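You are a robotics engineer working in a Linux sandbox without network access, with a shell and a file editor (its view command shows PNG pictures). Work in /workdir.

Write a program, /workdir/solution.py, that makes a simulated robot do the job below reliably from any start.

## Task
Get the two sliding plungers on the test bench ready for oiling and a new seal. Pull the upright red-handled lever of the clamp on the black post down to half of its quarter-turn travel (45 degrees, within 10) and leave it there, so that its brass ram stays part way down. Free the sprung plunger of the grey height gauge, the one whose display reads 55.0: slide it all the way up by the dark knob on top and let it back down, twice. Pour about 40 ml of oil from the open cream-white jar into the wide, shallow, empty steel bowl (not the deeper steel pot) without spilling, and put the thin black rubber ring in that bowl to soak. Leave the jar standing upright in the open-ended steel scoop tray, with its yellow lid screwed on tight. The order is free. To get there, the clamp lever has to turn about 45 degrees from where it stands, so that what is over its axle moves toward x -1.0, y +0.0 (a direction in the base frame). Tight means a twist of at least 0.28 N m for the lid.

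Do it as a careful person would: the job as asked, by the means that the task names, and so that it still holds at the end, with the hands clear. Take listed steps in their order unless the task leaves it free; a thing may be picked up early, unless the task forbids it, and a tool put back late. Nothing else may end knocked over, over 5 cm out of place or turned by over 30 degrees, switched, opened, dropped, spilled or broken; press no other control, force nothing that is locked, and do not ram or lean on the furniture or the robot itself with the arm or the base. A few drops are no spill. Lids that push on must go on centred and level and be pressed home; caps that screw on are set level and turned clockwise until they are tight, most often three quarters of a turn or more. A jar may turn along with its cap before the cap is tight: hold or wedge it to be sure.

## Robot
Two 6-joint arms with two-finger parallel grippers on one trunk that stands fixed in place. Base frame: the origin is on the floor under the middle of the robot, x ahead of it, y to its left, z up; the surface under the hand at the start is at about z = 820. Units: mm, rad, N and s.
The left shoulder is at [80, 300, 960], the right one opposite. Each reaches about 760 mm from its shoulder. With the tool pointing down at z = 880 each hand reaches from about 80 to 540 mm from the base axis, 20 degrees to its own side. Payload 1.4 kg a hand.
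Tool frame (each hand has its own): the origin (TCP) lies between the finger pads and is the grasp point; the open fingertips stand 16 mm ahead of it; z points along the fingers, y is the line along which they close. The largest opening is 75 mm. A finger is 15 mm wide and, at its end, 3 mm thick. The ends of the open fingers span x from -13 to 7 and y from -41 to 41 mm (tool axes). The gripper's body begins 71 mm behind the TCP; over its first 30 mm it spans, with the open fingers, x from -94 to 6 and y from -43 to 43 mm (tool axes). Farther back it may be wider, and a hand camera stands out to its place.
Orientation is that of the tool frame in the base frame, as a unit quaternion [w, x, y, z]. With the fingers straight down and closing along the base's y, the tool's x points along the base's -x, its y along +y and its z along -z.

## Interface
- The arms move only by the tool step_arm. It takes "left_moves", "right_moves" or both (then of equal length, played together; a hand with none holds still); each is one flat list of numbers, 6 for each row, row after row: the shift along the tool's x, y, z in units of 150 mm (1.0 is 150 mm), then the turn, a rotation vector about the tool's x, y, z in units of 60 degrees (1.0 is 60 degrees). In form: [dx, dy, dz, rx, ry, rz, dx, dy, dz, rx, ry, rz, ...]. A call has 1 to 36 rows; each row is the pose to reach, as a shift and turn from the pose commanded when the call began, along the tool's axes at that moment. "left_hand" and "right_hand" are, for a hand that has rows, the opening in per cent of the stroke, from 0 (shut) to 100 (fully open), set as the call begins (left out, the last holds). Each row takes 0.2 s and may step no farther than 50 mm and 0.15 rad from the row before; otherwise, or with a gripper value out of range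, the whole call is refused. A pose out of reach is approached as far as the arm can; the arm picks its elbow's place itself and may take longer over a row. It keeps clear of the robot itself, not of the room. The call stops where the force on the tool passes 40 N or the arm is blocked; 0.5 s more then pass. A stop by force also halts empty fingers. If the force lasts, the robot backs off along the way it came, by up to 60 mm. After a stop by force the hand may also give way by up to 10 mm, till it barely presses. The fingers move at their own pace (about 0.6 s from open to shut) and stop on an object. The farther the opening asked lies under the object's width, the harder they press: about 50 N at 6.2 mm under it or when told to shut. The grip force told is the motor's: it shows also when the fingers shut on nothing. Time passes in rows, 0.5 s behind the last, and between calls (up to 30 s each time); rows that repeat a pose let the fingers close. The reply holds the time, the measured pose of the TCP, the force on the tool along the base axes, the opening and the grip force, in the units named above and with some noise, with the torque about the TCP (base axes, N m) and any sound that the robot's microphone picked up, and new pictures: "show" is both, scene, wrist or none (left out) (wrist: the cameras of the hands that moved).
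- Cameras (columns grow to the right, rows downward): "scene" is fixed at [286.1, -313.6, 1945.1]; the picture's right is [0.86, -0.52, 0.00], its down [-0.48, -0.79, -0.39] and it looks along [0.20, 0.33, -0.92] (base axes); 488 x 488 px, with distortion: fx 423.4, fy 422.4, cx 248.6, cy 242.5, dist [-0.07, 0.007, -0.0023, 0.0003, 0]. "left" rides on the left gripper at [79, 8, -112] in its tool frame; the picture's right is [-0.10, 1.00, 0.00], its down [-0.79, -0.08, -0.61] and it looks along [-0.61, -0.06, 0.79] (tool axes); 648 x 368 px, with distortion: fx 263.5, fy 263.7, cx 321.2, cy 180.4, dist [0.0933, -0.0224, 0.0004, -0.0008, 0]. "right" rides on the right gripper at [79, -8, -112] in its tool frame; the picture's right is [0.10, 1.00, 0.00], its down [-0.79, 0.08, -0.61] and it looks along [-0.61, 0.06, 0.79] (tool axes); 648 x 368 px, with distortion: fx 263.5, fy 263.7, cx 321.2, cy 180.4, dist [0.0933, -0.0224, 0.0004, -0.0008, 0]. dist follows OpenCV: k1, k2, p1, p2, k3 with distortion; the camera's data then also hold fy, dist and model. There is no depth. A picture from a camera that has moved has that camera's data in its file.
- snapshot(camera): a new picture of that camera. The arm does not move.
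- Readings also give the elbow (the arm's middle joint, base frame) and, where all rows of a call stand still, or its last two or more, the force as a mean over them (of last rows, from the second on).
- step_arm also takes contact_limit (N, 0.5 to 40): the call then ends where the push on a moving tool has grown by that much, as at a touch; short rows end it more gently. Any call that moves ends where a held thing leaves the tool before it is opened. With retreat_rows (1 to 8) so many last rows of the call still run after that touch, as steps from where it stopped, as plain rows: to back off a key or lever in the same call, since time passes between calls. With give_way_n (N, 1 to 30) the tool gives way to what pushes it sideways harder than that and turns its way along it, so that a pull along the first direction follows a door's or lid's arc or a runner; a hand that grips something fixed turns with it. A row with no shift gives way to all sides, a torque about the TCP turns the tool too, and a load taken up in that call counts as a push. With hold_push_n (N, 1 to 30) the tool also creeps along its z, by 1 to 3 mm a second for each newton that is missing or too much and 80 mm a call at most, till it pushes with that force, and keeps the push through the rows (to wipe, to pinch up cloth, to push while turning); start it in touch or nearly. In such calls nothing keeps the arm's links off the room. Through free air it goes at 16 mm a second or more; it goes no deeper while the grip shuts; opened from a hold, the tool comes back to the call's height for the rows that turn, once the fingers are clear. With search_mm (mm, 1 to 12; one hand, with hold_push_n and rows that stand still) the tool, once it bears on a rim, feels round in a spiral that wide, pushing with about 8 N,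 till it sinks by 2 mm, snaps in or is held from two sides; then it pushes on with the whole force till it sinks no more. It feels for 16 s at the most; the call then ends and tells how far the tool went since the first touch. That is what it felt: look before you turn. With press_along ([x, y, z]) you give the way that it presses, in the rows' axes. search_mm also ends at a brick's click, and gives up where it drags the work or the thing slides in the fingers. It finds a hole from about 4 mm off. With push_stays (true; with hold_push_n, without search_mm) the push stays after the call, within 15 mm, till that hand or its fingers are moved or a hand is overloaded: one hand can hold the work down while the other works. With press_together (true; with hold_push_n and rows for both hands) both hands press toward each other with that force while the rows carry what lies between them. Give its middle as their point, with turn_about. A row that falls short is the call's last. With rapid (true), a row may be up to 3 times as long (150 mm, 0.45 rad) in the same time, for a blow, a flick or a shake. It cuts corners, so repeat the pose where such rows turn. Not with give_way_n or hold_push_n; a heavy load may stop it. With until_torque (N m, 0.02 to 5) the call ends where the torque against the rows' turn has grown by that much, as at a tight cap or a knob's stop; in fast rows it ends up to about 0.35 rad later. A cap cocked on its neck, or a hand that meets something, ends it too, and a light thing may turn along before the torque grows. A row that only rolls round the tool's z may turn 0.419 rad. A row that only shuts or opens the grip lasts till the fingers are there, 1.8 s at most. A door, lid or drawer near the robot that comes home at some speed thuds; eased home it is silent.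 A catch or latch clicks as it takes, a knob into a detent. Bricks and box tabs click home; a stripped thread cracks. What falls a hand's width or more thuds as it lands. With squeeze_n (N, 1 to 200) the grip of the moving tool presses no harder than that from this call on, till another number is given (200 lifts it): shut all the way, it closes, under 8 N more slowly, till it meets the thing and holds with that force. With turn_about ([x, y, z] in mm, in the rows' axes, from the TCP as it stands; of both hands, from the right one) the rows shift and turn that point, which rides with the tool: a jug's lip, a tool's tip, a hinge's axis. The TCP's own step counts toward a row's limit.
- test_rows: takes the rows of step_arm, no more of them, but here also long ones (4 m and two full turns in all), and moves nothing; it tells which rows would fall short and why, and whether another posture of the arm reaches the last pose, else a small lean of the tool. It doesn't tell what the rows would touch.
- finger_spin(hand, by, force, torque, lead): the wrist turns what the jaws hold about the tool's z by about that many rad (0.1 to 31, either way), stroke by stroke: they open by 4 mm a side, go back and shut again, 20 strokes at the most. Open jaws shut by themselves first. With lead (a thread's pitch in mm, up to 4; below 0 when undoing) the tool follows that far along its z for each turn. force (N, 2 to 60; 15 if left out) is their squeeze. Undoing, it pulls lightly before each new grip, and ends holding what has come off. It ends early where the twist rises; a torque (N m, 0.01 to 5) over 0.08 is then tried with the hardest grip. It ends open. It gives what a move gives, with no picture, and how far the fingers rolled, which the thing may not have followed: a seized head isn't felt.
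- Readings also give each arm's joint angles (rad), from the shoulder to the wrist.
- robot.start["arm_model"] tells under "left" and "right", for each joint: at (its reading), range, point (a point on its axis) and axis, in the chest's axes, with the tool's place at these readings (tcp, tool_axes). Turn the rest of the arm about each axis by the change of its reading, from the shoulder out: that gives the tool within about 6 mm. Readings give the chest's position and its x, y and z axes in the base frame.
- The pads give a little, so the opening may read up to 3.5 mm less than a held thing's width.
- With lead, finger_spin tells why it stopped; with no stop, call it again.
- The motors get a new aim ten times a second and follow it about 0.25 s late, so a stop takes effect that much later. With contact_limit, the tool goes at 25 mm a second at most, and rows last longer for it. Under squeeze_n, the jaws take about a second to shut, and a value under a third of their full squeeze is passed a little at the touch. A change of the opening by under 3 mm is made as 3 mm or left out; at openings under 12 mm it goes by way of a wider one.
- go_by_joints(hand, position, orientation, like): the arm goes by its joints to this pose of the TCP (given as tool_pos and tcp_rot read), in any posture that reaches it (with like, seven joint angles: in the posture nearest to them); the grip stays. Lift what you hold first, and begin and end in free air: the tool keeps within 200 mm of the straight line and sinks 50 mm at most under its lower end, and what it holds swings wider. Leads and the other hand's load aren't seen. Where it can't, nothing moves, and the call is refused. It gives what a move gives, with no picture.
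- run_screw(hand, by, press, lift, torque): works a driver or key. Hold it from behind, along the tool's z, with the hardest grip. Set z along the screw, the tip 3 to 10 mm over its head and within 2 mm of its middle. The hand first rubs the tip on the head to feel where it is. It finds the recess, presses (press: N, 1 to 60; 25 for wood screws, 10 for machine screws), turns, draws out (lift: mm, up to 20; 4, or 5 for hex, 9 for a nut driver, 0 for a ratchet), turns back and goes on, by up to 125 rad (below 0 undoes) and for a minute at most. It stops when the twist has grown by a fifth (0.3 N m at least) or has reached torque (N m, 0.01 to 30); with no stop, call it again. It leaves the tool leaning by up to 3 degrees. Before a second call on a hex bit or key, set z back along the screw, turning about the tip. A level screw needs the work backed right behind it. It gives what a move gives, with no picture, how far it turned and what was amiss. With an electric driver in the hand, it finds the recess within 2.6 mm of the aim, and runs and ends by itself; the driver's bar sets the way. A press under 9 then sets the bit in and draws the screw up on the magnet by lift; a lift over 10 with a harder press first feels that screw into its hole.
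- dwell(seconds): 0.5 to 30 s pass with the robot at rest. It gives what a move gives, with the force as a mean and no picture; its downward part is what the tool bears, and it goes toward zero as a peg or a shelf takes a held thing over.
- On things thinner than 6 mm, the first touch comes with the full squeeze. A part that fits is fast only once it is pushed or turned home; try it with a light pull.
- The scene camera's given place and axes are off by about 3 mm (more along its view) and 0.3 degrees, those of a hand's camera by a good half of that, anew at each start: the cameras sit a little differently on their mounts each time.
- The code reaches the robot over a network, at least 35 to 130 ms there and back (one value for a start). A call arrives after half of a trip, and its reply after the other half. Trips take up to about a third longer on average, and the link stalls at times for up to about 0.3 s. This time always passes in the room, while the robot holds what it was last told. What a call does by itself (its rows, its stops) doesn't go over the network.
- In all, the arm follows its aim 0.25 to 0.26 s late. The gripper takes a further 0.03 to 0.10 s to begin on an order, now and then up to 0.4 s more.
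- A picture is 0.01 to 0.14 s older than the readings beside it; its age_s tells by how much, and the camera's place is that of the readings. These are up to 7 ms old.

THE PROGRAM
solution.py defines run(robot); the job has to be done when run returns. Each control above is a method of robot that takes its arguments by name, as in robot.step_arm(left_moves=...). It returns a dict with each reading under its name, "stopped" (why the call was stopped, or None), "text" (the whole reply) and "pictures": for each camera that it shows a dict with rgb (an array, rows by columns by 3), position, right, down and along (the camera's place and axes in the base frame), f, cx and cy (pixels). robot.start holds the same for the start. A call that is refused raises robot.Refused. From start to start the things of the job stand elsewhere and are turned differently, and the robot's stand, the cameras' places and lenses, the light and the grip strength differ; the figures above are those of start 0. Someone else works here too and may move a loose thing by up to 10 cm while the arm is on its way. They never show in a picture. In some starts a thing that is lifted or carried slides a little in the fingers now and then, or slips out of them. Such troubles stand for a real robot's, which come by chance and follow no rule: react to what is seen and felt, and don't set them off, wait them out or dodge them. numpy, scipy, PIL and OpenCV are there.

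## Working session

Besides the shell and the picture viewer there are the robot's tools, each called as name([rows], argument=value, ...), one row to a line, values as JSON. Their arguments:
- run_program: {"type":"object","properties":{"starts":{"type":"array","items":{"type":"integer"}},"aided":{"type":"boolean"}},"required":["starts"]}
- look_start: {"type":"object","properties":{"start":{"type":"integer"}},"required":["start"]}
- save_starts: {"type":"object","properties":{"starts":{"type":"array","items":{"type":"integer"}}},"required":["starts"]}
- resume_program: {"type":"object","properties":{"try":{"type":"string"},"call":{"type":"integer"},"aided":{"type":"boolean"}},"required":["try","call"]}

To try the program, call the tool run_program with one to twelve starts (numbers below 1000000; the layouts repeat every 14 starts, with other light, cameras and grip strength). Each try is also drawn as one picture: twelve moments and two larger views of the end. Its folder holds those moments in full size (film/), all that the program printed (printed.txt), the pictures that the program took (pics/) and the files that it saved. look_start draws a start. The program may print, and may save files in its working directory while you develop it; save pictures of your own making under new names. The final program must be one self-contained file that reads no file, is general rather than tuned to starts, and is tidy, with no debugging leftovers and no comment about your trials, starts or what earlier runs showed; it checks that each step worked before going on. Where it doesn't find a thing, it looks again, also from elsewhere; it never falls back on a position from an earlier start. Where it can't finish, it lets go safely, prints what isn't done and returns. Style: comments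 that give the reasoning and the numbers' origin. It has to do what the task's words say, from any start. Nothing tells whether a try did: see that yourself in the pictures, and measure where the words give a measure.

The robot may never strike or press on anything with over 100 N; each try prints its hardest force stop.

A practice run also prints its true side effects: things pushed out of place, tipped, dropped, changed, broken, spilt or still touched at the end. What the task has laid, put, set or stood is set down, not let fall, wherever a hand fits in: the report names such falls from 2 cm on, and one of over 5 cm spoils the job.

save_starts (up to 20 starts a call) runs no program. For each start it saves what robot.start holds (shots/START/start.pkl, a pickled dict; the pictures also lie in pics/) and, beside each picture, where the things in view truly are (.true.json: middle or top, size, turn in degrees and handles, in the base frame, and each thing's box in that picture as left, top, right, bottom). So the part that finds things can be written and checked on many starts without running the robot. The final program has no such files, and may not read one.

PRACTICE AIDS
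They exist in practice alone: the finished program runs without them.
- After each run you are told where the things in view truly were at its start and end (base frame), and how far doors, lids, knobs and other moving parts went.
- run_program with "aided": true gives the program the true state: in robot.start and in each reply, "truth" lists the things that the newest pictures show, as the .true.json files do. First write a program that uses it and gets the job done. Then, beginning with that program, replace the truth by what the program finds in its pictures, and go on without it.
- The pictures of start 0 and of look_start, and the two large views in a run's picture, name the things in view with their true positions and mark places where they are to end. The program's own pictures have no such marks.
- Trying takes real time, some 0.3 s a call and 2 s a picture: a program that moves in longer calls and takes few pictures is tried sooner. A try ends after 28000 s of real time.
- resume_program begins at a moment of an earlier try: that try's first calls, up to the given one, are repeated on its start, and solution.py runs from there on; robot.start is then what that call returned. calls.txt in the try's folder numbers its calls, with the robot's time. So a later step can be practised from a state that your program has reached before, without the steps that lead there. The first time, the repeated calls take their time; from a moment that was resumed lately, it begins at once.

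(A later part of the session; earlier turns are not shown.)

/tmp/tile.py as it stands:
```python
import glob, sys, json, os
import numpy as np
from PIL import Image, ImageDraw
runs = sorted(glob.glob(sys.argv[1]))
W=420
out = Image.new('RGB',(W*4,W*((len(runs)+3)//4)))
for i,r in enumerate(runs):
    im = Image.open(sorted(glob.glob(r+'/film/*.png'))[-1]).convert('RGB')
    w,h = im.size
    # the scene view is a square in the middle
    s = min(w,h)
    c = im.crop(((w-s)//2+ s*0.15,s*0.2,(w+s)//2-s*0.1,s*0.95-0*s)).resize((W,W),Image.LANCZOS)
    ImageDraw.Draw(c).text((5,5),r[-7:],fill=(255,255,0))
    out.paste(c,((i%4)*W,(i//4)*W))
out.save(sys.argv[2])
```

run_program(starts=[126,127,128,129,130,131,132,133,134,135,136,138])

```text
start 126: the program ran to its end; ended at 466 s after 325 calls; force stops 0; side effects: none; picture: runs/037_start126/film.png
truly, at the start (base frame, mm): clamp lever middle [638.0, -258.0, 1068.0], turned to 0.0 degrees (shut 0.0, open 90.0); gauge lifting knob middle [620.0, 60.0, 1030.0], slid to -0.0 (shut 0.0, open 40.0); rubber o-ring middle [303.0, -173.0, 822.0], turned -88.0 degrees; weigh bowl top [396.0, -167.0, 824.0], turned -7.0 degrees; assembly oil jar middle [459.0, 8.0, 864.0], turned -26.0 degrees; weighing bowl middle [396.0, -167.0, 848.0], turned -7.0 degrees; steel scoop tray top [399.0, 233.0, 822.0], turned 70.0 degrees; steel scoop tray middle [386.0, 212.0, 855.0], turned 70.0 degrees; water pot middle [600.0, -380.0, 865.0], turned 180.0 degrees; dust cap middle [578.0, 432.0, 889.0], turned -180.0 degrees; capped sample valve middle [578.0, 432.0, 862.0], turned -180.0 degrees; sample valve middle [622.0, 288.0, 862.0], turned -180.0 degrees; tally button middle [600.0, 192.0, 880.0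], slid to -0.0 (shut 0.0, open 4.0); sample valve middle [622.0, 336.0, 862.0], turned -180.0 degrees; tally zero button middle [600.0, 165.0, 880.0], slid to -0.0 (shut 0.0, open 4.0); clamp ram middle [610.0, -230.0, 982.0], slid to 0.0 (shut 0.0, open 33.0)
truly, at the end (base frame, mm): clamp lever middle [594.0, -258.0, 1051.0], turned to 42.2 degrees (shut 0.0, open 90.0); gauge lifting knob middle [620.0, 60.0, 1030.0], slid to -0.0 (shut 0.0, open 40.0); weigh bowl top [396.0, -167.0, 824.0], turned -7.0 degrees; assembly oil jar middle [395.0, 232.0, 866.0], turned -176.0 degrees; weighing bowl middle [396.0, -167.0, 848.0], turned -7.0 degrees; lid middle [395.0, 232.0, 906.0], turned 169.0 degrees; steel scoop tray middle [386.0, 212.0, 855.0], turned 70.0 degrees; dust cap middle [578.0, 432.0, 889.0], turned -180.0 degrees; dust cap middle [578.0, 384.0, 889.0], turned -180.0 degrees; dust cap middle [578.0, 336.0, 889.0], turned -180.0 degrees; capped sample valve middle [578.0, 432.0, 862.0], turned -180.0 degrees; capped sample valve middle [578.0, 384.0, 862.0], turned -180.0 degrees; capped sample valve middle [578.0, 336.0, 862.0], turned -180.0 degrees; sponge middle [580.0, -495.0, 836.0]; water pot middle [600.0, -380.0, 865.0], turned 180.0 degrees; pass tray middle [575.0, 550.0, 840.0], turned -180.0 degrees
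truly, parts that move: clamp lever turns from 0 (shut) to 90 (open) degrees: 0 at the start, 0 to 42.2 on the way, 42.2 at the end; gauge lifting knob slides from 0 (shut) to 40 (open) mm: -0 at the start, -0 to 40 on the way, -0 at the end; tally button slides from 0 (shut) to 4 (open) mm: -0 at the start, -0 to -0 on the way, -0 at the end; tally zero button slides from 0 (shut) to 4 (open) mm: -0 at the start, -0 to -0 on the way, -0 at the end; clamp ram slides from 0 (shut) to 33 (open) mm: 0 at the start, 0 to 15.5 on the way, 15.5 at the end; sprung seal head slides from 0 (shut) to 5 (open) mm: -0 at the start, -0 to -0 on the way, -0 at the end; tester power switch turns from 0 (shut) to 60 (open) degrees: 0 at the start, 0 to 0 on the way, 0 at the end; test button slides from 0 (shut) to 4 (open) mm: -0 at the start, -0 to -0 on the way, -0 at the end
trouble: the jar is not where it was
trouble: the jar has slid in the fingers
poured 40 ml of 89
the lever stands at 44 degrees
all done

start 127: the program ran to its end; ended at 430 s after 297 calls; force stops 0; side effects: none; picture: runs/037_start127/film.png
truly, at the start (base frame, mm): clamp lever middle [688.0, -208.0, 1068.0], turned to 0.0 degrees (shut 0.0, open 90.0); gauge lifting knob middle [670.0, 110.0, 1030.0], slid to -0.0 (shut 0.0, open 40.0); rubber o-ring middle [321.0, -14.0, 822.0], turned -121.0 degrees; weigh bowl top [421.0, -158.0, 824.0], turned -96.0 degrees; assembly oil jar middle [431.0, -16.0, 864.0], turned -23.0 degrees; weighing bowl middle [421.0, -158.0, 848.0], turned -96.0 degrees; steel scoop tray top [431.0, 359.0, 822.0], turned 106.0 degrees; steel scoop tray middle [433.0, 334.0, 855.0], turned 106.0 degrees; lid middle [390.0, 80.0, 827.0],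 turned -180.0 degrees; dust cap middle [628.0, 386.0, 889.0], turned -180.0 degrees; capped sample valve middle [628.0, 386.0, 862.0], turned -180.0 degrees; water pot middle [650.0, -330.0, 865.0], turned 180.0 degrees; tally button middle [650.0, 242.0, 880.0], slid to -0.0 (shut 0.0, open 4.0); tally zero button middle [650.0, 215.0, 880.0], slid to -0.0 (shut 0.0, open 4.0); dust cap middle [628.0, 434.0, 889.0], turned -180.0 degrees; capped sample valve middle [628.0, 434.0, 862.0], turned -180.0 degrees
truly, at the end (base frame, mm): clamp lever middle [645.0, -208.0, 1052.0], turned to 41.5 degrees (shut 0.0, open 90.0); gauge lifting knob middle [670.0, 110.0, 1030.0], slid to -0.0 (shut 0.0, open 40.0); weigh bowl top [421.0, -158.0, 824.0], turned -96.0 degrees; assembly oil jar middle [428.0, 358.0, 866.0], turned -145.0 degrees; weighing bowl middle [421.0, -158.0, 848.0], turned -96.0 degrees; lid middle [428.0, 358.0, 906.0], turned 179.0 degrees; steel scoop tray middle [433.0, 334.0, 855.0], turned 106.0 degrees; dust cap middle [628.0, 434.0, 889.0], turned -180.0 degrees; dust cap middle [628.0, 386.0, 889.0], turned -180.0 degrees; dust cap middle [628.0, 482.0, 889.0], turned -180.0 degrees; capped sample valve middle [628.0, 434.0, 862.0], turned -180.0 degrees; capped sample valve middle [628.0, 386.0, 862.0], turned -180.0 degrees; capped sample valve middle [628.0, 482.0, 862.0], turned -180.0 degrees; sponge middle [630.0, -445.0, 836.0]; water pot middle [650.0, -330.0, 865.0], turned 180.0 degrees
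truly, parts that move: clamp lever turns from 0 (shut) to 90 (open) degrees: 0 at the start, 0 to 41.5 on the way, 41.5 at the end; gauge lifting knob slides from 0 (shut) to 40 (open) mm: -0 at the start, -0 to 40 on the way, -0 at the end; tally button slides from 0 (shut) to 4 (open) mm: -0 at the start, -0 to -0 on the way, -0 at the end; tally zero button slides from 0 (shut) to 4 (open) mm: -0 at the start, -0 to -0 on the way, -0 at the end; clamp ram slides from 0 (shut) to 33 (open) mm: 0 at the start, 0 to 15.2 on the way, 15.2 at the end; sprung seal head slides from 0 (shut) to 5 (open) mm: -0 at the start, -0 to -0 on the way, -0 at the end; tester power switch turns from 0 (shut) to 60 (open) degrees: 0 at the start, 0 to 0 on the way, 0 at the end; test button slides from 0 (shut) to 4 (open) mm: -0 at the start, -0 to -0 on the way, -0 at the end
poured 44 ml of 103
the lever stands at 42 degrees
all done

start 128: the program ran to its end; ended at 444 s after 297 calls; force stops 0; side effects: none; picture: runs/037_start128/film.png
truly, at the start (base frame, mm): clamp lever middle [688.0, -258.0, 1068.0], turned to 0.0 degrees (shut 0.0, open 90.0); gauge lifting knob middle [670.0, 60.0, 1030.0], slid to -0.0 (shut 0.0, open 40.0); rubber o-ring middle [288.0, -158.0, 822.0], turned 100.0 degrees; weigh bowl top [425.0, -175.0, 824.0], turned 166.0 degrees; assembly oil jar middle [503.0, -40.0, 864.0], turned 101.0 degrees; weighing bowl middle [425.0, -175.0, 848.0], turned 166.0 degrees; steel scoop tray top [454.0, 217.0, 822.0], turned 73.0 degrees; steel scoop tray middle [442.0, 195.0, 855.0], turned 73.0 degrees; water pot middle [650.0, -380.0, 865.0], turned 180.0 degrees; lid middle [390.0, 30.0, 827.0], turned -180.0 degrees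; clamp ram middle [660.0, -230.0, 982.0], slid to 0.0 (shut 0.0, open 33.0); marker cap middle [623.0, -110.0, 830.0], turned -10.0 degrees; sponge middle [630.0, -495.0, 836.0]; dust cap middle [628.0, 336.0, 889.0], turned -180.0 degrees; capped sample valve middle [628.0, 336.0, 862.0], turned -180.0 degrees; dust cap middle [628.0, 384.0, 889.0], turned -180.0 degrees
truly, at the end (base frame, mm): clamp lever middle [641.0, -258.0, 1048.0], turned to 46.3 degrees (shut 0.0, open 90.0); gauge lifting knob middle [670.0, 60.0, 1030.0], slid to -0.0 (shut 0.0, open 40.0); weigh bowl top [425.0, -175.0, 824.0], turned 165.0 degrees; assembly oil jar middle [454.0, 214.0, 866.0], turned -30.0 degrees; weighing bowl middle [425.0, -175.0, 848.0], turned 165.0 degrees; lid middle [454.0, 214.0, 906.0], turned 175.0 degrees; steel scoop tray middle [442.0, 195.0, 855.0], turned 74.0 degrees; dust cap middle [628.0, 384.0, 889.0], turned -180.0 degrees; dust cap middle [628.0, 336.0, 889.0], turned -180.0 degrees; capped sample valve middle [628.0, 384.0, 862.0], turned -180.0 degrees; capped sample valve middle [628.0, 336.0, 862.0], turned -180.0 degrees; sponge middle [630.0, -495.0, 836.0]; water pot middle [650.0, -380.0, 865.0], turned 180.0 degrees
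truly, parts that move: clamp lever turns from 0 (shut) to 90 (open) degrees: 0 at the start, 0 to 46.3 on the way, 46.3 at the end; gauge lifting knob slides from 0 (shut) to 40 (open) mm: -0 at the start, -0 to 40 on the way, -0 at the end; clamp ram slides from 0 (shut) to 33 (open) mm: 0 at the start, 0 to 17 on the way, 17 at the end; tally button slides from 0 (shut) to 4 (open) mm: -0 at the start, -0 to -0 on the way, -0 at the end; tally zero button slides from 0 (shut) to 4 (open) mm: -0 at the start, -0 to -0 on the way, -0 at the end; sprung seal head slides from 0 (shut) to 5 (open) mm: -0 at the start, -0 to -0 on the way, -0 at the end; tester power switch turns from 0 (shut) to 60 (open) degrees: 0 at the start, 0 to 0 on the way, 0 at the end; test button slides from 0 (shut) to 4 (open) mm: -0 at the start, -0 to -0 on the way, -0 at the end
poured 38 ml of 103
the lever stands at 48 degrees
all done

start 129: the program ran to its end; ended at 529 s after 352 calls; force stops 0; side effects: none; picture: runs/037_start129/film.png
truly, at the start (base frame, mm): clamp lever middle [688.0, -208.0, 1068.0], turned to 0.0 degrees (shut 0.0, open 90.0); gauge lifting knob middle [670.0, 110.0, 1030.0], slid to -0.0 (shut 0.0, open 40.0); rubber o-ring middle [436.0, -69.0, 822.0], turned -89.0 degrees; weigh bowl top [493.0, -239.0, 824.0], turned -8.0 degrees; assembly oil jar middle [513.0, 56.0, 864.0], turned 69.0 degrees; weighing bowl middle [493.0, -239.0, 848.0], turned -8.0 degrees; steel scoop tray top [438.0, 261.0, 822.0], turned 26.0 degrees; steel scoop tray middle [414.0, 255.0, 855.0], turned 26.0 degrees; lid middle [390.0, 80.0, 827.0], turned -180.0 degrees; dust cap middle [628.0, 386.0, 889.0], turned -180.0 degrees; capped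 sample valve middle [628.0, 386.0, 862.0], turned -180.0 degrees; water pot middle [650.0, -330.0, 865.0], turned 180.0 degrees; tally button middle [650.0, 242.0, 880.0], slid to -0.0 (shut 0.0, open 4.0); dust cap middle [628.0, 434.0, 889.0], turned -180.0 degrees; tally zero button middle [650.0, 215.0, 880.0], slid to -0.0 (shut 0.0, open 4.0); capped sample valve middle [628.0, 434.0, 862.0], turned -180.0 degrees
truly, at the end (base frame, mm): clamp lever middle [643.0, -208.0, 1050.0], turned to 43.8 degrees (shut 0.0, open 90.0); gauge lifting knob middle [670.0, 110.0, 1030.0], slid to -0.0 (shut 0.0, open 40.0); weigh bowl top [493.0, -239.0, 824.0], turned -8.0 degrees; assembly oil jar middle [437.0, 268.0, 866.0], turned -92.0 degrees; weighing bowl middle [493.0, -239.0, 848.0], turned -8.0 degrees; lid middle [437.0, 268.0, 906.0], turned 164.0 degrees; steel scoop tray middle [414.0, 255.0, 855.0], turned 26.0 degrees; dust cap middle [628.0, 434.0, 889.0], turned -180.0 degrees; dust cap middle [628.0, 386.0, 889.0], turned -180.0 degrees; dust cap middle [628.0, 482.0, 889.0], turned -180.0 degrees; capped sample valve middle [628.0, 434.0, 862.0], turned -180.0 degrees; capped sample valve middle [628.0, 386.0, 862.0], turned -180.0 degrees; capped sample valve middle [628.0, 482.0, 862.0], turned -180.0 degrees; sponge middle [630.0, -445.0, 836.0]; water pot middle [650.0, -330.0, 865.0], turned 180.0 degrees
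truly, parts that move: clamp lever turns from 0 (shut) to 90 (open) degrees: 0 at the start, 0 to 43.8 on the way, 43.8 at the end; gauge lifting knob slides from 0 (shut) to 40 (open) mm: -0 at the start, -0 to 40 on the way, -0 at the end; tally button slides from 0 (shut) to 4 (open) mm: -0 at the start, -0 to -0 on the way, -0 at the end; tally zero button slides from 0 (shut) to 4 (open) mm: -0 at the start, -0 to -0 on the way, -0 at the end; clamp ram slides from 0 (shut) to 33 (open) mm: 0 at the start, 0 to 16.1 on the way, 16.1 at the end; sprung seal head slides from 0 (shut) to 5 (open) mm: -0 at the start, -0 to -0 on the way, -0 at the end; test button slides from 0 (shut) to 4 (open) mm: -0 at the start, -0 to -0 on the way, -0 at the end; tester power switch turns from 0 (shut) to 60 (open) degrees: 0 at the start, 0 to 0 on the way, 0 at the end
trouble: the fingers shut to 0.0 mm, not on the ring
poured 40 ml of 111
the lever stands at 43 degrees
all done

start 130: the program ran to its end; ended at 446 s after 299 calls; force stops 0; side effects: none; picture: runs/037_start130/film.png
truly, at the start (base frame, mm): clamp lever middle [688.0, -208.0, 1068.0], turned to 0.0 degrees (shut 0.0, open 90.0); gauge lifting knob middle [670.0, 110.0, 1030.0], slid to -0.0 (shut 0.0, open 40.0); rubber o-ring middle [381.0, -86.0, 822.0], turned -162.0 degrees; weigh bowl top [502.0, -93.0, 824.0], turned 143.0 degrees; assembly oil jar middle [502.0, 113.0, 864.0], turned 91.0 degrees; weighing bowl middle [502.0, -93.0, 848.0], turned 143.0 degrees; steel scoop tray top [381.0, 271.0, 822.0], turned -90.0 degrees; steel scoop tray middle [386.0, 295.0, 855.0], turned -90.0 degrees; lid middle [390.0, 80.0, 827.0], turned -180.0 degrees; capped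 sample valve middle [628.0, 386.0, 862.0], turned -180.0 degrees; water pot middle [650.0, -330.0, 865.0], turned 180.0 degrees; tally button middle [650.0, 242.0, 880.0], slid to -0.0 (shut 0.0, open 4.0); tally zero button middle [650.0, 215.0, 880.0], slid to -0.0 (shut 0.0, open 4.0); sponge middle [630.0, -445.0, 836.0]; sample valve middle [672.0, 338.0, 862.0], turned -180.0 degrees; sample valve middle [672.0, 386.0, 862.0], turned -180.0 degrees
truly, at the end (base frame, mm): clamp lever middle [643.0, -208.0, 1050.0], turned to 44.0 degrees (shut 0.0, open 90.0); gauge lifting knob middle [670.0, 110.0, 1030.0], slid to -0.0 (shut 0.0, open 40.0); weigh bowl top [502.0, -93.0, 824.0], turned 143.0 degrees; assembly oil jar middle [384.0, 277.0, 866.0], turned -84.0 degrees; weighing bowl middle [502.0, -93.0, 848.0], turned 143.0 degrees; lid middle [384.0, 277.0, 906.0], turned 165.0 degrees; steel scoop tray middle [386.0, 295.0, 855.0], turned -90.0 degrees; capped sample valve middle [628.0, 434.0, 862.0], turned -180.0 degrees; capped sample valve middle [628.0, 386.0, 862.0], turned -180.0 degrees; capped sample valve middle [628.0, 482.0, 862.0], turned -180.0 degrees; sponge middle [630.0, -445.0, 836.0]; water pot middle [650.0, -330.0, 865.0], turned 180.0 degrees; sample valve middle [672.0, 434.0, 862.0], turned -180.0 degrees
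truly, parts that move: clamp lever turns from 0 (shut) to 90 (open) degrees: 0 at the start, 0 to 44 on the way, 44 at the end; gauge lifting knob slides from 0 (shut) to 40 (open) mm: -0 at the start, -0 to 40 on the way, -0 at the end; tally button slides from 0 (shut) to 4 (open) mm: -0 at the start, -0 to -0 on the way, -0 at the end; tally zero button slides from 0 (shut) to 4 (open) mm: -0 at the start, -0 to -0 on the way, -0 at the end; clamp ram slides from 0 (shut) to 33 (open) mm: 0 at the start, 0 to 16.1 on the way, 16.1 at the end; sprung seal head slides from 0 (shut) to 5 (open) mm: -0 at the start, -0 to -0 on the way, -0 at the end; test button slides from 0 (shut) to 4 (open) mm: -0 at the start, -0 to -0 on the way, -0 at the end; tester power switch turns from 0 (shut) to 60 (open) degrees: 0 at the start, 0 to 0 on the way, 0 at the end
poured 37 ml of 90
the lever stands at 44 degrees
all done

start 131: the program ran to its end; ended at 517 s after 356 calls; force stops 0; side effects: none; picture: runs/037_start131/film.png
truly, at the start (base frame, mm): clamp lever middle [688.0, -258.0, 1068.0], turned to 0.0 degrees (shut 0.0, open 90.0); gauge lifting knob middle [670.0, 60.0, 1030.0], slid to -0.0 (shut 0.0, open 40.0); rubber o-ring middle [331.0, -148.0, 822.0], turned -34.0 degrees; weigh bowl top [512.0, -209.0, 824.0], turned 14.0 degrees; assembly oil jar middle [485.0, -18.0, 864.0], turned -29.0 degrees; weighing bowl middle [512.0, -209.0, 848.0], turned 14.0 degrees; steel scoop tray top [389.0, 240.0, 822.0], turned -64.0 degrees; steel scoop tray middle [383.0, 264.0, 855.0], turned -64.0 degrees; capped sample valve middle [628.0, 336.0, 862.0], turned -180.0 degrees; dust cap middle [628.0, 384.0, 889.0], turned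 -180.0 degrees; capped sample valve middle [628.0, 384.0, 862.0], turned -180.0 degrees; dust cap middle [628.0, 432.0, 889.0], turned -180.0 degrees; capped sample valve middle [628.0, 432.0, 862.0], turned -180.0 degrees; water pot middle [650.0, -380.0, 865.0], turned 180.0 degrees; tally button middle [650.0, 192.0, 880.0], slid to -0.0 (shut 0.0, open 4.0); sample valve middle [672.0, 288.0, 862.0], turned -180.0 degrees
truly, at the end (base frame, mm): clamp lever middle [645.0, -258.0, 1051.0], turned to 41.9 degrees (shut 0.0, open 90.0); gauge lifting knob middle [670.0, 60.0, 1030.0], slid to -0.0 (shut 0.0, open 40.0); weigh bowl top [512.0, -209.0, 824.0], turned 14.0 degrees; assembly oil jar middle [389.0, 247.0, 866.0], turned -162.0 degrees; weighing bowl middle [512.0, -209.0, 848.0], turned 14.0 degrees; lid middle [389.0, 247.0, 906.0], turned 164.0 degrees; steel scoop tray middle [383.0, 264.0, 855.0], turned -64.0 degrees; dust cap middle [628.0, 432.0, 889.0], turned -180.0 degrees; dust cap middle [628.0, 384.0, 889.0], turned -180.0 degrees; capped sample valve middle [628.0, 432.0, 862.0], turned -180.0 degrees; capped sample valve middle [628.0, 384.0, 862.0], turned -180.0 degrees; capped sample valve middle [628.0, 336.0, 862.0], turned -180.0 degrees; sponge middle [630.0, -495.0, 836.0]; water pot middle [650.0, -380.0, 865.0], turned 180.0 degrees; pass tray middle [625.0, 550.0, 840.0], turned -180.0 degrees; passed valve middle [632.0, 529.0, 831.0], turned -91.0 degrees
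truly, parts that move: clamp lever turns from 0 (shut) to 90 (open) degrees: 0 at the start, 0 to 41.9 on the way, 41.9 at the end; gauge lifting knob slides from 0 (shut) to 40 (open) mm: -0 at the start, -0 to 40 on the way, -0 at the end; tally button slides from 0 (shut) to 4 (open) mm: -0 at the start, -0 to -0 on the way, -0 at the end; clamp ram slides from 0 (shut) to 33 (open) mm: 0 at the start, 0 to 15.4 on the way, 15.4 at the end; tally zero button slides from 0 (shut) to 4 (open) mm: -0 at the start, -0 to -0 on the way, -0 at the end; sprung seal head slides from 0 (shut) to 5 (open) mm: -0 at the start, -0 to -0 on the way, -0 at the end; test button slides from 0 (shut) to 4 (open) mm: -0 at the start, -0 to -0 on the way, -0 at the end; tester power switch turns from 0 (shut) to 60 (open) degrees: 0 at the start, 0 to 0 on the way, 0 at the end
trouble: the fingers shut to 1.0 mm, not on the ring
poured 38 ml of 114
the lever stands at 44 degrees
all done

start 132: the program ran to its end; ended at 432 s after 300 calls; force stops 0; side effects: none; picture: runs/037_start132/film.png
truly, at the start (base frame, mm): clamp lever middle [688.0, -258.0, 1068.0], turned to 0.0 degrees (shut 0.0, open 90.0); gauge lifting knob middle [670.0, 60.0, 1030.0], slid to -0.0 (shut 0.0, open 40.0); rubber o-ring middle [380.0, -113.0, 822.0], turned -170.0 degrees; weigh bowl top [397.0, -247.0, 824.0], turned -153.0 degrees; assembly oil jar middle [463.0, -60.0, 864.0], turned 4.0 degrees; weighing bowl middle [397.0, -247.0, 848.0], turned -153.0 degrees; steel scoop tray top [436.0, 248.0, 822.0], turned 53.0 degrees; steel scoop tray middle [417.0, 232.0, 855.0], turned 53.0 degrees; dust cap middle [628.0, 336.0, 889.0], turned -180.0 degrees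; capped sample valve middle [628.0, 336.0, 862.0], turned -180.0 degrees; dust cap middle [628.0, 384.0, 889.0], turned -180.0 degrees; capped sample valve middle [628.0, 384.0, 862.0], turned -180.0 degrees; dust cap middle [628.0, 432.0, 889.0], turned -180.0 degrees; water pot middle [650.0, -380.0, 865.0], turned 180.0 degrees; capped sample valve middle [628.0, 432.0, 862.0], turned -180.0 degrees; tally button middle [650.0, 192.0, 880.0], slid to -0.0 (shut 0.0, open 4.0)
truly, at the end (base frame, mm): clamp lever middle [642.0, -258.0, 1049.0], turned to 45.5 degrees (shut 0.0, open 90.0); gauge lifting knob middle [670.0, 60.0, 1030.0], slid to -0.0 (shut 0.0, open 40.0); rubber o-ring middle [393.0, -246.0, 826.0], turned 113.0 degrees; weigh bowl top [397.0, -247.0, 824.0], turned -153.0 degrees; assembly oil jar middle [433.0, 249.0, 866.0], turned -125.0 degrees; weighing bowl middle [397.0, -247.0, 848.0], turned -153.0 degrees; lid middle [433.0, 249.0, 906.0], turned -179.0 degrees; steel scoop tray middle [417.0, 232.0, 855.0], turned 53.0 degrees; dust cap middle [628.0, 432.0, 889.0], turned -180.0 degrees; dust cap middle [628.0, 384.0, 889.0], turned -180.0 degrees; dust cap middle [628.0, 336.0, 889.0], turned -180.0 degrees; capped sample valve middle [628.0, 432.0, 862.0], turned -180.0 degrees; capped sample valve middle [628.0, 384.0, 862.0], turned -180.0 degrees; capped sample valve middle [628.0, 336.0, 862.0], turned -180.0 degrees; sponge middle [630.0, -495.0, 836.0]; water pot middle [650.0, -380.0, 865.0], turned 180.0 degrees
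truly, parts that move: clamp lever turns from 0 (shut) to 90 (open) degrees: 0 at the start, 0 to 45.5 on the way, 45.5 at the end; gauge lifting knob slides from 0 (shut) to 40 (open) mm: -0 at the start, -0 to 40 on the way, -0 at the end; tally button slides from 0 (shut) to 4 (open) mm: -0 at the start, -0 to -0 on the way, -0 at the end; clamp ram slides from 0 (shut) to 33 (open) mm: 0 at the start, 0 to 16.7 on the way, 16.7 at the end; tally zero button slides from 0 (shut) to 4 (open) mm: -0 at the start, -0 to -0 on the way, -0 at the end; sprung seal head slides from 0 (shut) to 5 (open) mm: -0 at the start, -0 to -0 on the way, -0 at the end; tester power switch turns from 0 (shut) to 60 (open) degrees: 0 at the start, 0 to 0 on the way, 0 at the end; test button slides from 0 (shut) to 4 (open) mm: -0 at the start, -0 to -0 on the way, -0 at the end
poured 40 ml of 115
the lever stands at 47 degrees
all done

start 133: the program ran to its end; ended at 429 s after 298 calls; force stops 0; side effects: none; picture: runs/037_start133/film.png
truly, at the start (base frame, mm): clamp lever middle [688.0, -208.0, 1068.0], turned to 0.0 degrees (shut 0.0, open 90.0); gauge lifting knob middle [670.0, 110.0, 1030.0], slid to -0.0 (shut 0.0, open 40.0); rubber o-ring middle [304.0, -89.0, 822.0], turned 153.0 degrees; weigh bowl top [462.0, -121.0, 824.0], turned -54.0 degrees; assembly oil jar middle [519.0, 50.0, 864.0], turned -132.0 degrees; weighing bowl middle [462.0, -121.0, 848.0], turned -54.0 degrees; steel scoop tray top [395.0, 268.0, 822.0], turned 76.0 degrees; steel scoop tray middle [384.0, 246.0, 855.0], turned 76.0 degrees; lid middle [390.0, 80.0, 827.0], turned -180.0 degrees; dust cap middle [628.0, 386.0, 889.0], turned -180.0 degrees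; water pot middle [650.0, -330.0, 865.0], turned 180.0 degrees; tally button middle [650.0, 242.0, 880.0], slid to -0.0 (shut 0.0, open 4.0); dust cap middle [628.0, 434.0, 889.0], turned -180.0 degrees; tally zero button middle [650.0, 215.0, 880.0], slid to -0.0 (shut 0.0, open 4.0); capped sample valve middle [628.0, 434.0, 862.0], turned -180.0 degrees; sponge middle [630.0, -445.0, 836.0]
truly, at the end (base frame, mm): clamp lever middle [643.0, -208.0, 1050.0], turned to 43.4 degrees (shut 0.0, open 90.0); gauge lifting knob middle [670.0, 110.0, 1030.0], slid to -0.0 (shut 0.0, open 40.0); weigh bowl top [462.0, -121.0, 824.0], turned -54.0 degrees; assembly oil jar middle [395.0, 267.0, 866.0], turned 63.0 degrees; weighing bowl middle [462.0, -121.0, 848.0], turned -54.0 degrees; lid middle [395.0, 267.0, 906.0], turned 177.0 degrees; steel scoop tray middle [384.0, 246.0, 855.0], turned 76.0 degrees; dust cap middle [628.0, 434.0, 889.0], turned -180.0 degrees; dust cap middle [628.0, 386.0, 889.0], turned -180.0 degrees; dust cap middle [628.0, 482.0, 889.0], turned -180.0 degrees; capped sample valve middle [628.0, 434.0, 862.0], turned -180.0 degrees; capped sample valve middle [628.0, 386.0, 862.0], turned -180.0 degrees; capped sample valve middle [628.0, 482.0, 862.0], turned -180.0 degrees; sponge middle [630.0, -445.0, 836.0]; water pot middle [650.0, -330.0, 865.0], turned 180.0 degrees
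truly, parts that move: clamp lever turns from 0 (shut) to 90 (open) degrees: 0 at the start, 0 to 43.4 on the way, 43.4 at the end; gauge lifting knob slides from 0 (shut) to 40 (open) mm: -0 at the start, -0 to 40 on the way, -0 at the end; tally button slides from 0 (shut) to 4 (open) mm: -0 at the start, -0 to -0 on the way, -0 at the end; tally zero button slides from 0 (shut) to 4 (open) mm: -0 at the start, -0 to -0 on the way, -0 at the end; clamp ram slides from 0 (shut) to 33 (open) mm: 0 at the start, 0 to 15.9 on the way, 15.9 at the end; sprung seal head slides from 0 (shut) to 5 (open) mm: -0 at the start, -0 to -0 on the way, -0 at the end; test button slides from 0 (shut) to 4 (open) mm: -0 at the start, -0 to -0 on the way, -0 at the end; tester power switch turns from 0 (shut) to 60 (open) degrees: 0 at the start, 0 to 0 on the way, 0 at the end
poured 41 ml of 109
the lever stands at 44 degrees
all done

start 134: the program ran to its end; ended at 446 s after 304 calls; force stops 0; side effects: none; picture: runs/037_start134/film.png
truly, at the start (base frame, mm): clamp lever middle [688.0, -258.0, 1068.0], turned to 0.0 degrees (shut 0.0, open 90.0); gauge lifting knob middle [670.0, 60.0, 1030.0], slid to -0.0 (shut 0.0, open 40.0); rubber o-ring middle [399.0, -202.0, 822.0], turned -176.0 degrees; weigh bowl top [511.0, -170.0, 824.0], turned -107.0 degrees; assembly oil jar middle [482.0, -13.0, 864.0], turned 71.0 degrees; weighing bowl middle [511.0, -170.0, 848.0], turned -107.0 degrees; steel scoop tray top [495.0, 309.0, 822.0], turned 15.0 degrees; steel scoop tray middle [471.0, 308.0, 855.0], turned 15.0 degrees; dust cap middle [628.0, 336.0, 889.0], turned -180.0 degrees; capped sample valve middle [628.0, 336.0, 862.0],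 turned -180.0 degrees; dust cap middle [628.0, 384.0, 889.0], turned -180.0 degrees; capped sample valve middle [628.0, 384.0, 862.0], turned -180.0 degrees; water pot middle [650.0, -380.0, 865.0], turned 180.0 degrees; dust cap middle [628.0, 432.0, 889.0], turned -180.0 degrees; capped sample valve middle [628.0, 432.0, 862.0], turned -180.0 degrees; lid middle [390.0, 30.0, 827.0], turned -180.0 degrees
truly, at the end (base frame, mm): clamp lever middle [640.0, -258.0, 1047.0], turned to 47.1 degrees (shut 0.0, open 90.0); gauge lifting knob middle [670.0, 60.0, 1030.0], slid to -0.0 (shut 0.0, open 40.0); weigh bowl top [511.0, -170.0, 824.0], turned -107.0 degrees; assembly oil jar middle [495.0, 311.0, 866.0], turned -106.0 degrees; weighing bowl middle [511.0, -170.0, 848.0], turned -107.0 degrees; lid middle [495.0, 311.0, 906.0], turned 130.0 degrees; steel scoop tray middle [471.0, 308.0, 855.0], turned 15.0 degrees; dust cap middle [628.0, 432.0, 889.0], turned -180.0 degrees; dust cap middle [628.0, 384.0, 889.0], turned -180.0 degrees; dust cap middle [628.0, 336.0, 889.0], turned -180.0 degrees; capped sample valve middle [628.0, 432.0, 862.0], turned -180.0 degrees; capped sample valve middle [628.0, 384.0, 862.0], turned -180.0 degrees; capped sample valve middle [628.0, 336.0, 862.0], turned -180.0 degrees; sponge middle [630.0, -495.0, 836.0]; water pot middle [650.0, -380.0, 865.0], turned 180.0 degrees; pass tray middle [625.0, 550.0, 840.0], turned -180.0 degrees
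truly, parts that move: clamp lever turns from 0 (shut) to 90 (open) degrees: 0 at the start, 0 to 47.1 on the way, 47.1 at the end; gauge lifting knob slides from 0 (shut) to 40 (open) mm: -0 at the start, -0 to 40 on the way, -0 at the end; clamp ram slides from 0 (shut) to 33 (open) mm: 0 at the start, 0 to 17.3 on the way, 17.3 at the end; tally button slides from 0 (shut) to 4 (open) mm: -0 at the start, -0 to -0 on the way, -0 at the end; tally zero button slides from 0 (shut) to 4 (open) mm: -0 at the start, -0 to -0 on the way, -0 at the end; sprung seal head slides from 0 (shut) to 5 (open) mm: -0 at the start, -0 to -0 on the way, -0 at the end; test button slides from 0 (shut) to 4 (open) mm: -0 at the start, -0 to -0 on the way, -0 at the end; tester power switch turns from 0 (shut) to 60 (open) degrees: 0 at the start, 0 to 0 on the way, 0 at the end
poured 40 ml of 111
the lever stands at 48 degrees
all done

start 135: the program ran to its end; ended at 419 s after 294 calls; force stops 0; side effects: none; picture: runs/037_start135/film.png
truly, at the start (base frame, mm): clamp lever middle [688.0, -258.0, 1068.0], turned to 0.0 degrees (shut 0.0, open 90.0); gauge lifting knob middle [670.0, 60.0, 1030.0], slid to -0.0 (shut 0.0, open 40.0); rubber o-ring middle [300.0, -41.0, 822.0], turned -124.0 degrees; weigh bowl top [419.0, -183.0, 824.0], turned 42.0 degrees; assembly oil jar middle [495.0, 9.0, 864.0], turned 90.0 degrees; weighing bowl middle [419.0, -183.0, 848.0], turned 42.0 degrees; steel scoop tray top [426.0, 193.0, 822.0], turned 95.0 degrees; steel scoop tray middle [423.0, 168.0, 855.0], turned 95.0 degrees; capped sample valve middle [628.0, 336.0, 862.0], turned -180.0 degrees; dust cap middle [628.0, 384.0, 889.0], turned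 -180.0 degrees; capped sample valve middle [628.0, 384.0, 862.0], turned -180.0 degrees; dust cap middle [628.0, 432.0, 889.0], turned -180.0 degrees; capped sample valve middle [628.0, 432.0, 862.0], turned -180.0 degrees; water pot middle [650.0, -380.0, 865.0], turned 180.0 degrees; tally button middle [650.0, 192.0, 880.0], slid to -0.0 (shut 0.0, open 4.0); sample valve middle [672.0, 288.0, 862.0], turned -180.0 degrees
truly, at the end (base frame, mm): clamp lever middle [642.0, -258.0, 1049.0], turned to 44.6 degrees (shut 0.0, open 90.0); gauge lifting knob middle [670.0, 60.0, 1030.0], slid to -0.0 (shut 0.0, open 40.0); weigh bowl top [419.0, -183.0, 824.0], turned 42.0 degrees; assembly oil jar middle [424.0, 193.0, 866.0], turned -54.0 degrees; weighing bowl middle [419.0, -183.0, 848.0], turned 42.0 degrees; lid middle [424.0, 193.0, 906.0], turned 172.0 degrees; steel scoop tray middle [423.0, 168.0, 855.0], turned 95.0 degrees; dust cap middle [628.0, 432.0, 889.0], turned -180.0 degrees; dust cap middle [628.0, 384.0, 889.0], turned -180.0 degrees; capped sample valve middle [628.0, 432.0, 862.0], turned -180.0 degrees; capped sample valve middle [628.0, 384.0, 862.0], turned -180.0 degrees; capped sample valve middle [628.0, 336.0, 862.0], turned -180.0 degrees; sponge middle [630.0, -495.0, 836.0]; water pot middle [650.0, -380.0, 865.0], turned 180.0 degrees
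truly, parts that move: clamp lever turns from 0 (shut) to 90 (open) degrees: 0 at the start, 0 to 44.6 on the way, 44.6 at the end; gauge lifting knob slides from 0 (shut) to 40 (open) mm: -0 at the start, -0 to 40 on the way, -0 at the end; tally button slides from 0 (shut) to 4 (open) mm: -0 at the start, -0 to -0 on the way, -0 at the end; tally zero button slides from 0 (shut) to 4 (open) mm: -0 at the start, -0 to -0 on the way, -0 at the end; clamp ram slides from 0 (shut) to 33 (open) mm: 0 at the start, 0 to 16.4 on the way, 16.4 at the end; sprung seal head slides from 0 (shut) to 5 (open) mm: -0 at the start, -0 to -0 on the way, -0 at the end; tester power switch turns from 0 (shut) to 60 (open) degrees: 0 at the start, 0 to 0 on the way, 0 at the end; test button slides from 0 (shut) to 4 (open) mm: -0 at the start, -0 to -0 on the way, -0 at the end
poured 40 ml of 117
the lever stands at 46 degrees
all done

start 136: the program ran to its end; ended at 455 s after 297 calls; force stops 0; side effects: none; picture: runs/037_start136/film.png
truly, at the start (base frame, mm): clamp lever middle [638.0, -258.0, 1068.0], turned to 0.0 degrees (shut 0.0, open 90.0); gauge lifting knob middle [620.0, 60.0, 1030.0], slid to -0.0 (shut 0.0, open 40.0); rubber o-ring middle [350.0, -151.0, 822.0], turned 2.0 degrees; weigh bowl top [453.0, -181.0, 824.0], turned 95.0 degrees; assembly oil jar middle [448.0, 10.0, 864.0], turned 35.0 degrees; weighing bowl middle [453.0, -181.0, 848.0], turned 95.0 degrees; steel scoop tray top [416.0, 228.0, 822.0], turned -144.0 degrees; steel scoop tray middle [438.0, 238.0, 855.0], turned -144.0 degrees; water pot middle [600.0, -380.0, 865.0], turned 180.0 degrees; dust cap middle [578.0, 432.0, 889.0], turned -180.0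 degrees; sample valve middle [622.0, 288.0, 862.0], turned -180.0 degrees; tally button middle [600.0, 192.0, 880.0], slid to -0.0 (shut 0.0, open 4.0); tally zero button middle [600.0, 165.0, 880.0], slid to -0.0 (shut 0.0, open 4.0); clamp ram middle [610.0, -230.0, 982.0], slid to 0.0 (shut 0.0, open 33.0); sample valve middle [622.0, 432.0, 862.0], turned -180.0 degrees; marker cap middle [573.0, -110.0, 830.0], turned -10.0 degrees
truly, at the end (base frame, mm): clamp lever middle [591.0, -258.0, 1048.0], turned to 46.3 degrees (shut 0.0, open 90.0); gauge lifting knob middle [620.0, 60.0, 1030.0], slid to -0.0 (shut 0.0, open 40.0); weigh bowl top [453.0, -181.0, 824.0], turned 95.0 degrees; assembly oil jar middle [418.0, 228.0, 866.0], turned -129.0 degrees; weighing bowl middle [453.0, -181.0, 848.0], turned 95.0 degrees; lid middle [418.0, 228.0, 906.0], turned 168.0 degrees; steel scoop tray middle [438.0, 238.0, 855.0], turned -144.0 degrees; dust cap middle [578.0, 432.0, 889.0], turned -180.0 degrees; dust cap middle [578.0, 384.0, 889.0], turned -180.0 degrees; dust cap middle [578.0, 336.0, 889.0], turned -180.0 degrees; capped sample valve middle [578.0, 432.0, 862.0], turned -180.0 degrees; capped sample valve middle [578.0, 384.0, 862.0], turned -180.0 degrees; sponge middle [580.0, -495.0, 836.0]; capped sample valve middle [578.0, 336.0, 862.0], turned -180.0 degrees; water pot middle [600.0, -380.0, 865.0], turned 180.0 degrees; pass tray middle [575.0, 550.0, 840.0], turned -180.0 degrees
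truly, parts that move: clamp lever turns from 0 (shut) to 90 (open) degrees: 0 at the start, 0 to 46.3 on the way, 46.3 at the end; gauge lifting knob slides from 0 (shut) to 40 (open) mm: -0 at the start, -0 to 40 on the way, -0 at the end; tally button slides from 0 (shut) to 4 (open) mm: -0 at the start, -0 to -0 on the way, -0 at the end; tally zero button slides from 0 (shut) to 4 (open) mm: -0 at the start, -0 to -0 on the way, -0 at the end; clamp ram slides from 0 (shut) to 33 (open) mm: 0 at the start, 0 to 17 on the way, 17 at the end; sprung seal head slides from 0 (shut) to 5 (open) mm: -0 at the start, -0 to -0 on the way, -0 at the end; test button slides from 0 (shut) to 4 (open) mm: -0 at the start, -0 to -0 on the way, -0 at the end; tester power switch turns from 0 (shut) to 60 (open) degrees: 0 at the start, 0 to 0 on the way, 0 at the end
poured 41 ml of 121
the lever stands at 47 degrees
all done

start 138: the program ran to its end; ended at 429 s after 297 calls; force stops 0; side effects: none; picture: runs/037_start138/film.png
truly, at the start (base frame, mm): clamp lever middle [688.0, -258.0, 1068.0], turned to 0.0 degrees (shut 0.0, open 90.0); gauge lifting knob middle [670.0, 60.0, 1030.0], slid to -0.0 (shut 0.0, open 40.0); rubber o-ring middle [385.0, -212.0, 822.0], turned -37.0 degrees; weigh bowl top [503.0, -203.0, 824.0], turned 20.0 degrees; assembly oil jar middle [453.0, -46.0, 864.0], turned 92.0 degrees; weighing bowl middle [503.0, -203.0, 848.0], turned 20.0 degrees; steel scoop tray top [353.0, 206.0, 822.0], turned 151.0 degrees; steel scoop tray middle [372.0, 190.0, 855.0], turned 151.0 degrees; dust cap middle [628.0, 336.0, 889.0], turned -180.0 degrees; capped sample valve middle [628.0, 336.0, 862.0], turned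 -180.0 degrees; dust cap middle [628.0, 384.0, 889.0], turned -180.0 degrees; capped sample valve middle [628.0, 384.0, 862.0], turned -180.0 degrees; water pot middle [650.0, -380.0, 865.0], turned 180.0 degrees; dust cap middle [628.0, 432.0, 889.0], turned -180.0 degrees; capped sample valve middle [628.0, 432.0, 862.0], turned -180.0 degrees; lid middle [390.0, 30.0, 827.0], turned -180.0 degrees
truly, at the end (base frame, mm): clamp lever middle [645.0, -258.0, 1051.0], turned to 41.8 degrees (shut 0.0, open 90.0); gauge lifting knob middle [670.0, 60.0, 1030.0], slid to -0.0 (shut 0.0, open 40.0); weigh bowl top [503.0, -203.0, 824.0], turned 20.0 degrees; assembly oil jar middle [352.0, 204.0, 866.0], turned -50.0 degrees; weighing bowl middle [503.0, -203.0, 848.0], turned 20.0 degrees; lid middle [352.0, 204.0, 906.0], turned 171.0 degrees; steel scoop tray middle [372.0, 190.0, 855.0], turned 151.0 degrees; dust cap middle [628.0, 432.0, 889.0], turned -180.0 degrees; dust cap middle [628.0, 384.0, 889.0], turned -180.0 degrees; dust cap middle [628.0, 336.0, 889.0], turned -180.0 degrees; capped sample valve middle [628.0, 432.0, 862.0], turned -180.0 degrees; capped sample valve middle [628.0, 384.0, 862.0], turned -180.0 degrees; capped sample valve middle [628.0, 336.0, 862.0], turned -180.0 degrees; sponge middle [630.0, -495.0, 836.0]; pass tray middle [625.0, 550.0, 840.0], turned -180.0 degrees; water pot middle [650.0, -380.0, 865.0], turned 180.0 degrees
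truly, parts that move: clamp lever turns from 0 (shut) to 90 (open) degrees: 0 at the start, 0 to 41.8 on the way, 41.8 at the end; gauge lifting knob slides from 0 (shut) to 40 (open) mm: -0 at the start, -0 to 40 on the way, -0 at the end; tally button slides from 0 (shut) to 4 (open) mm: -0 at the start, -0 to -0 on the way, -0 at the end; tally zero button slides from 0 (shut) to 4 (open) mm: -0 at the start, -0 to -0 on the way, -0 at the end; clamp ram slides from 0 (shut) to 33 (open) mm: 0 at the start, 0 to 15.3 on the way, 15.3 at the end; sprung seal head slides from 0 (shut) to 5 (open) mm: -0 at the start, -0 to -0 on the way, -0 at the end; test button slides from 0 (shut) to 4 (open) mm: -0 at the start, -0 to -0 on the way, -0 at the end; tester power switch turns from 0 (shut) to 60 (open) degrees: 0 at the start, 0 to 0 on the way, 0 at the end
poured 37 ml of 101
the lever stands at 43 degrees
all done
```

```bash
cd /workdir; python3 /tmp/tile.py 'runs/037_*' v/037_ends.png; for s in 126 129 131; do ls runs/037_start$s/pics | grep png | sed -n '24,62p' | tr '\n' ' ' | sed 's/.png//g; s/_left/l/g; s/_right/r/g; s/_scene/S/g'; echo; done; cmp solution.py runs/037_start138/solution.py && echo same
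```

```text
057S 061r 063r 071r 082r 084S 087l 090l 092l 096l 099l 101l 103l 110l 116r 117S 122S 125r 127r 129r 134r 135r 137r 148S 151r 153r 155r 160r 162r 164r 166r 167r 170r 172r 174r 176r 178r 180r 183r 
057S 061r 063r 076S 078l 080l 083l 085l 087l 090l 092l 094l 098r 100r 102r 105r 107r 109r 111r 114r 116S 120r 123r 125r 133r 143r 145S 148l 150l 152l 157l 159l 161l 163l 170l 175r 178r 180r 184r 
057S 061r 063r 076S 078l 080l 083l 085l 087l 090l 092l 094l 098r 100r 102r 105r 107r 109r 111r 114r 116S 120r 123r 125r 133r 143r 145S 148r 150r 152r 157r 159r 161r 163r 170r 176r 178r 180r 184r 
same
```

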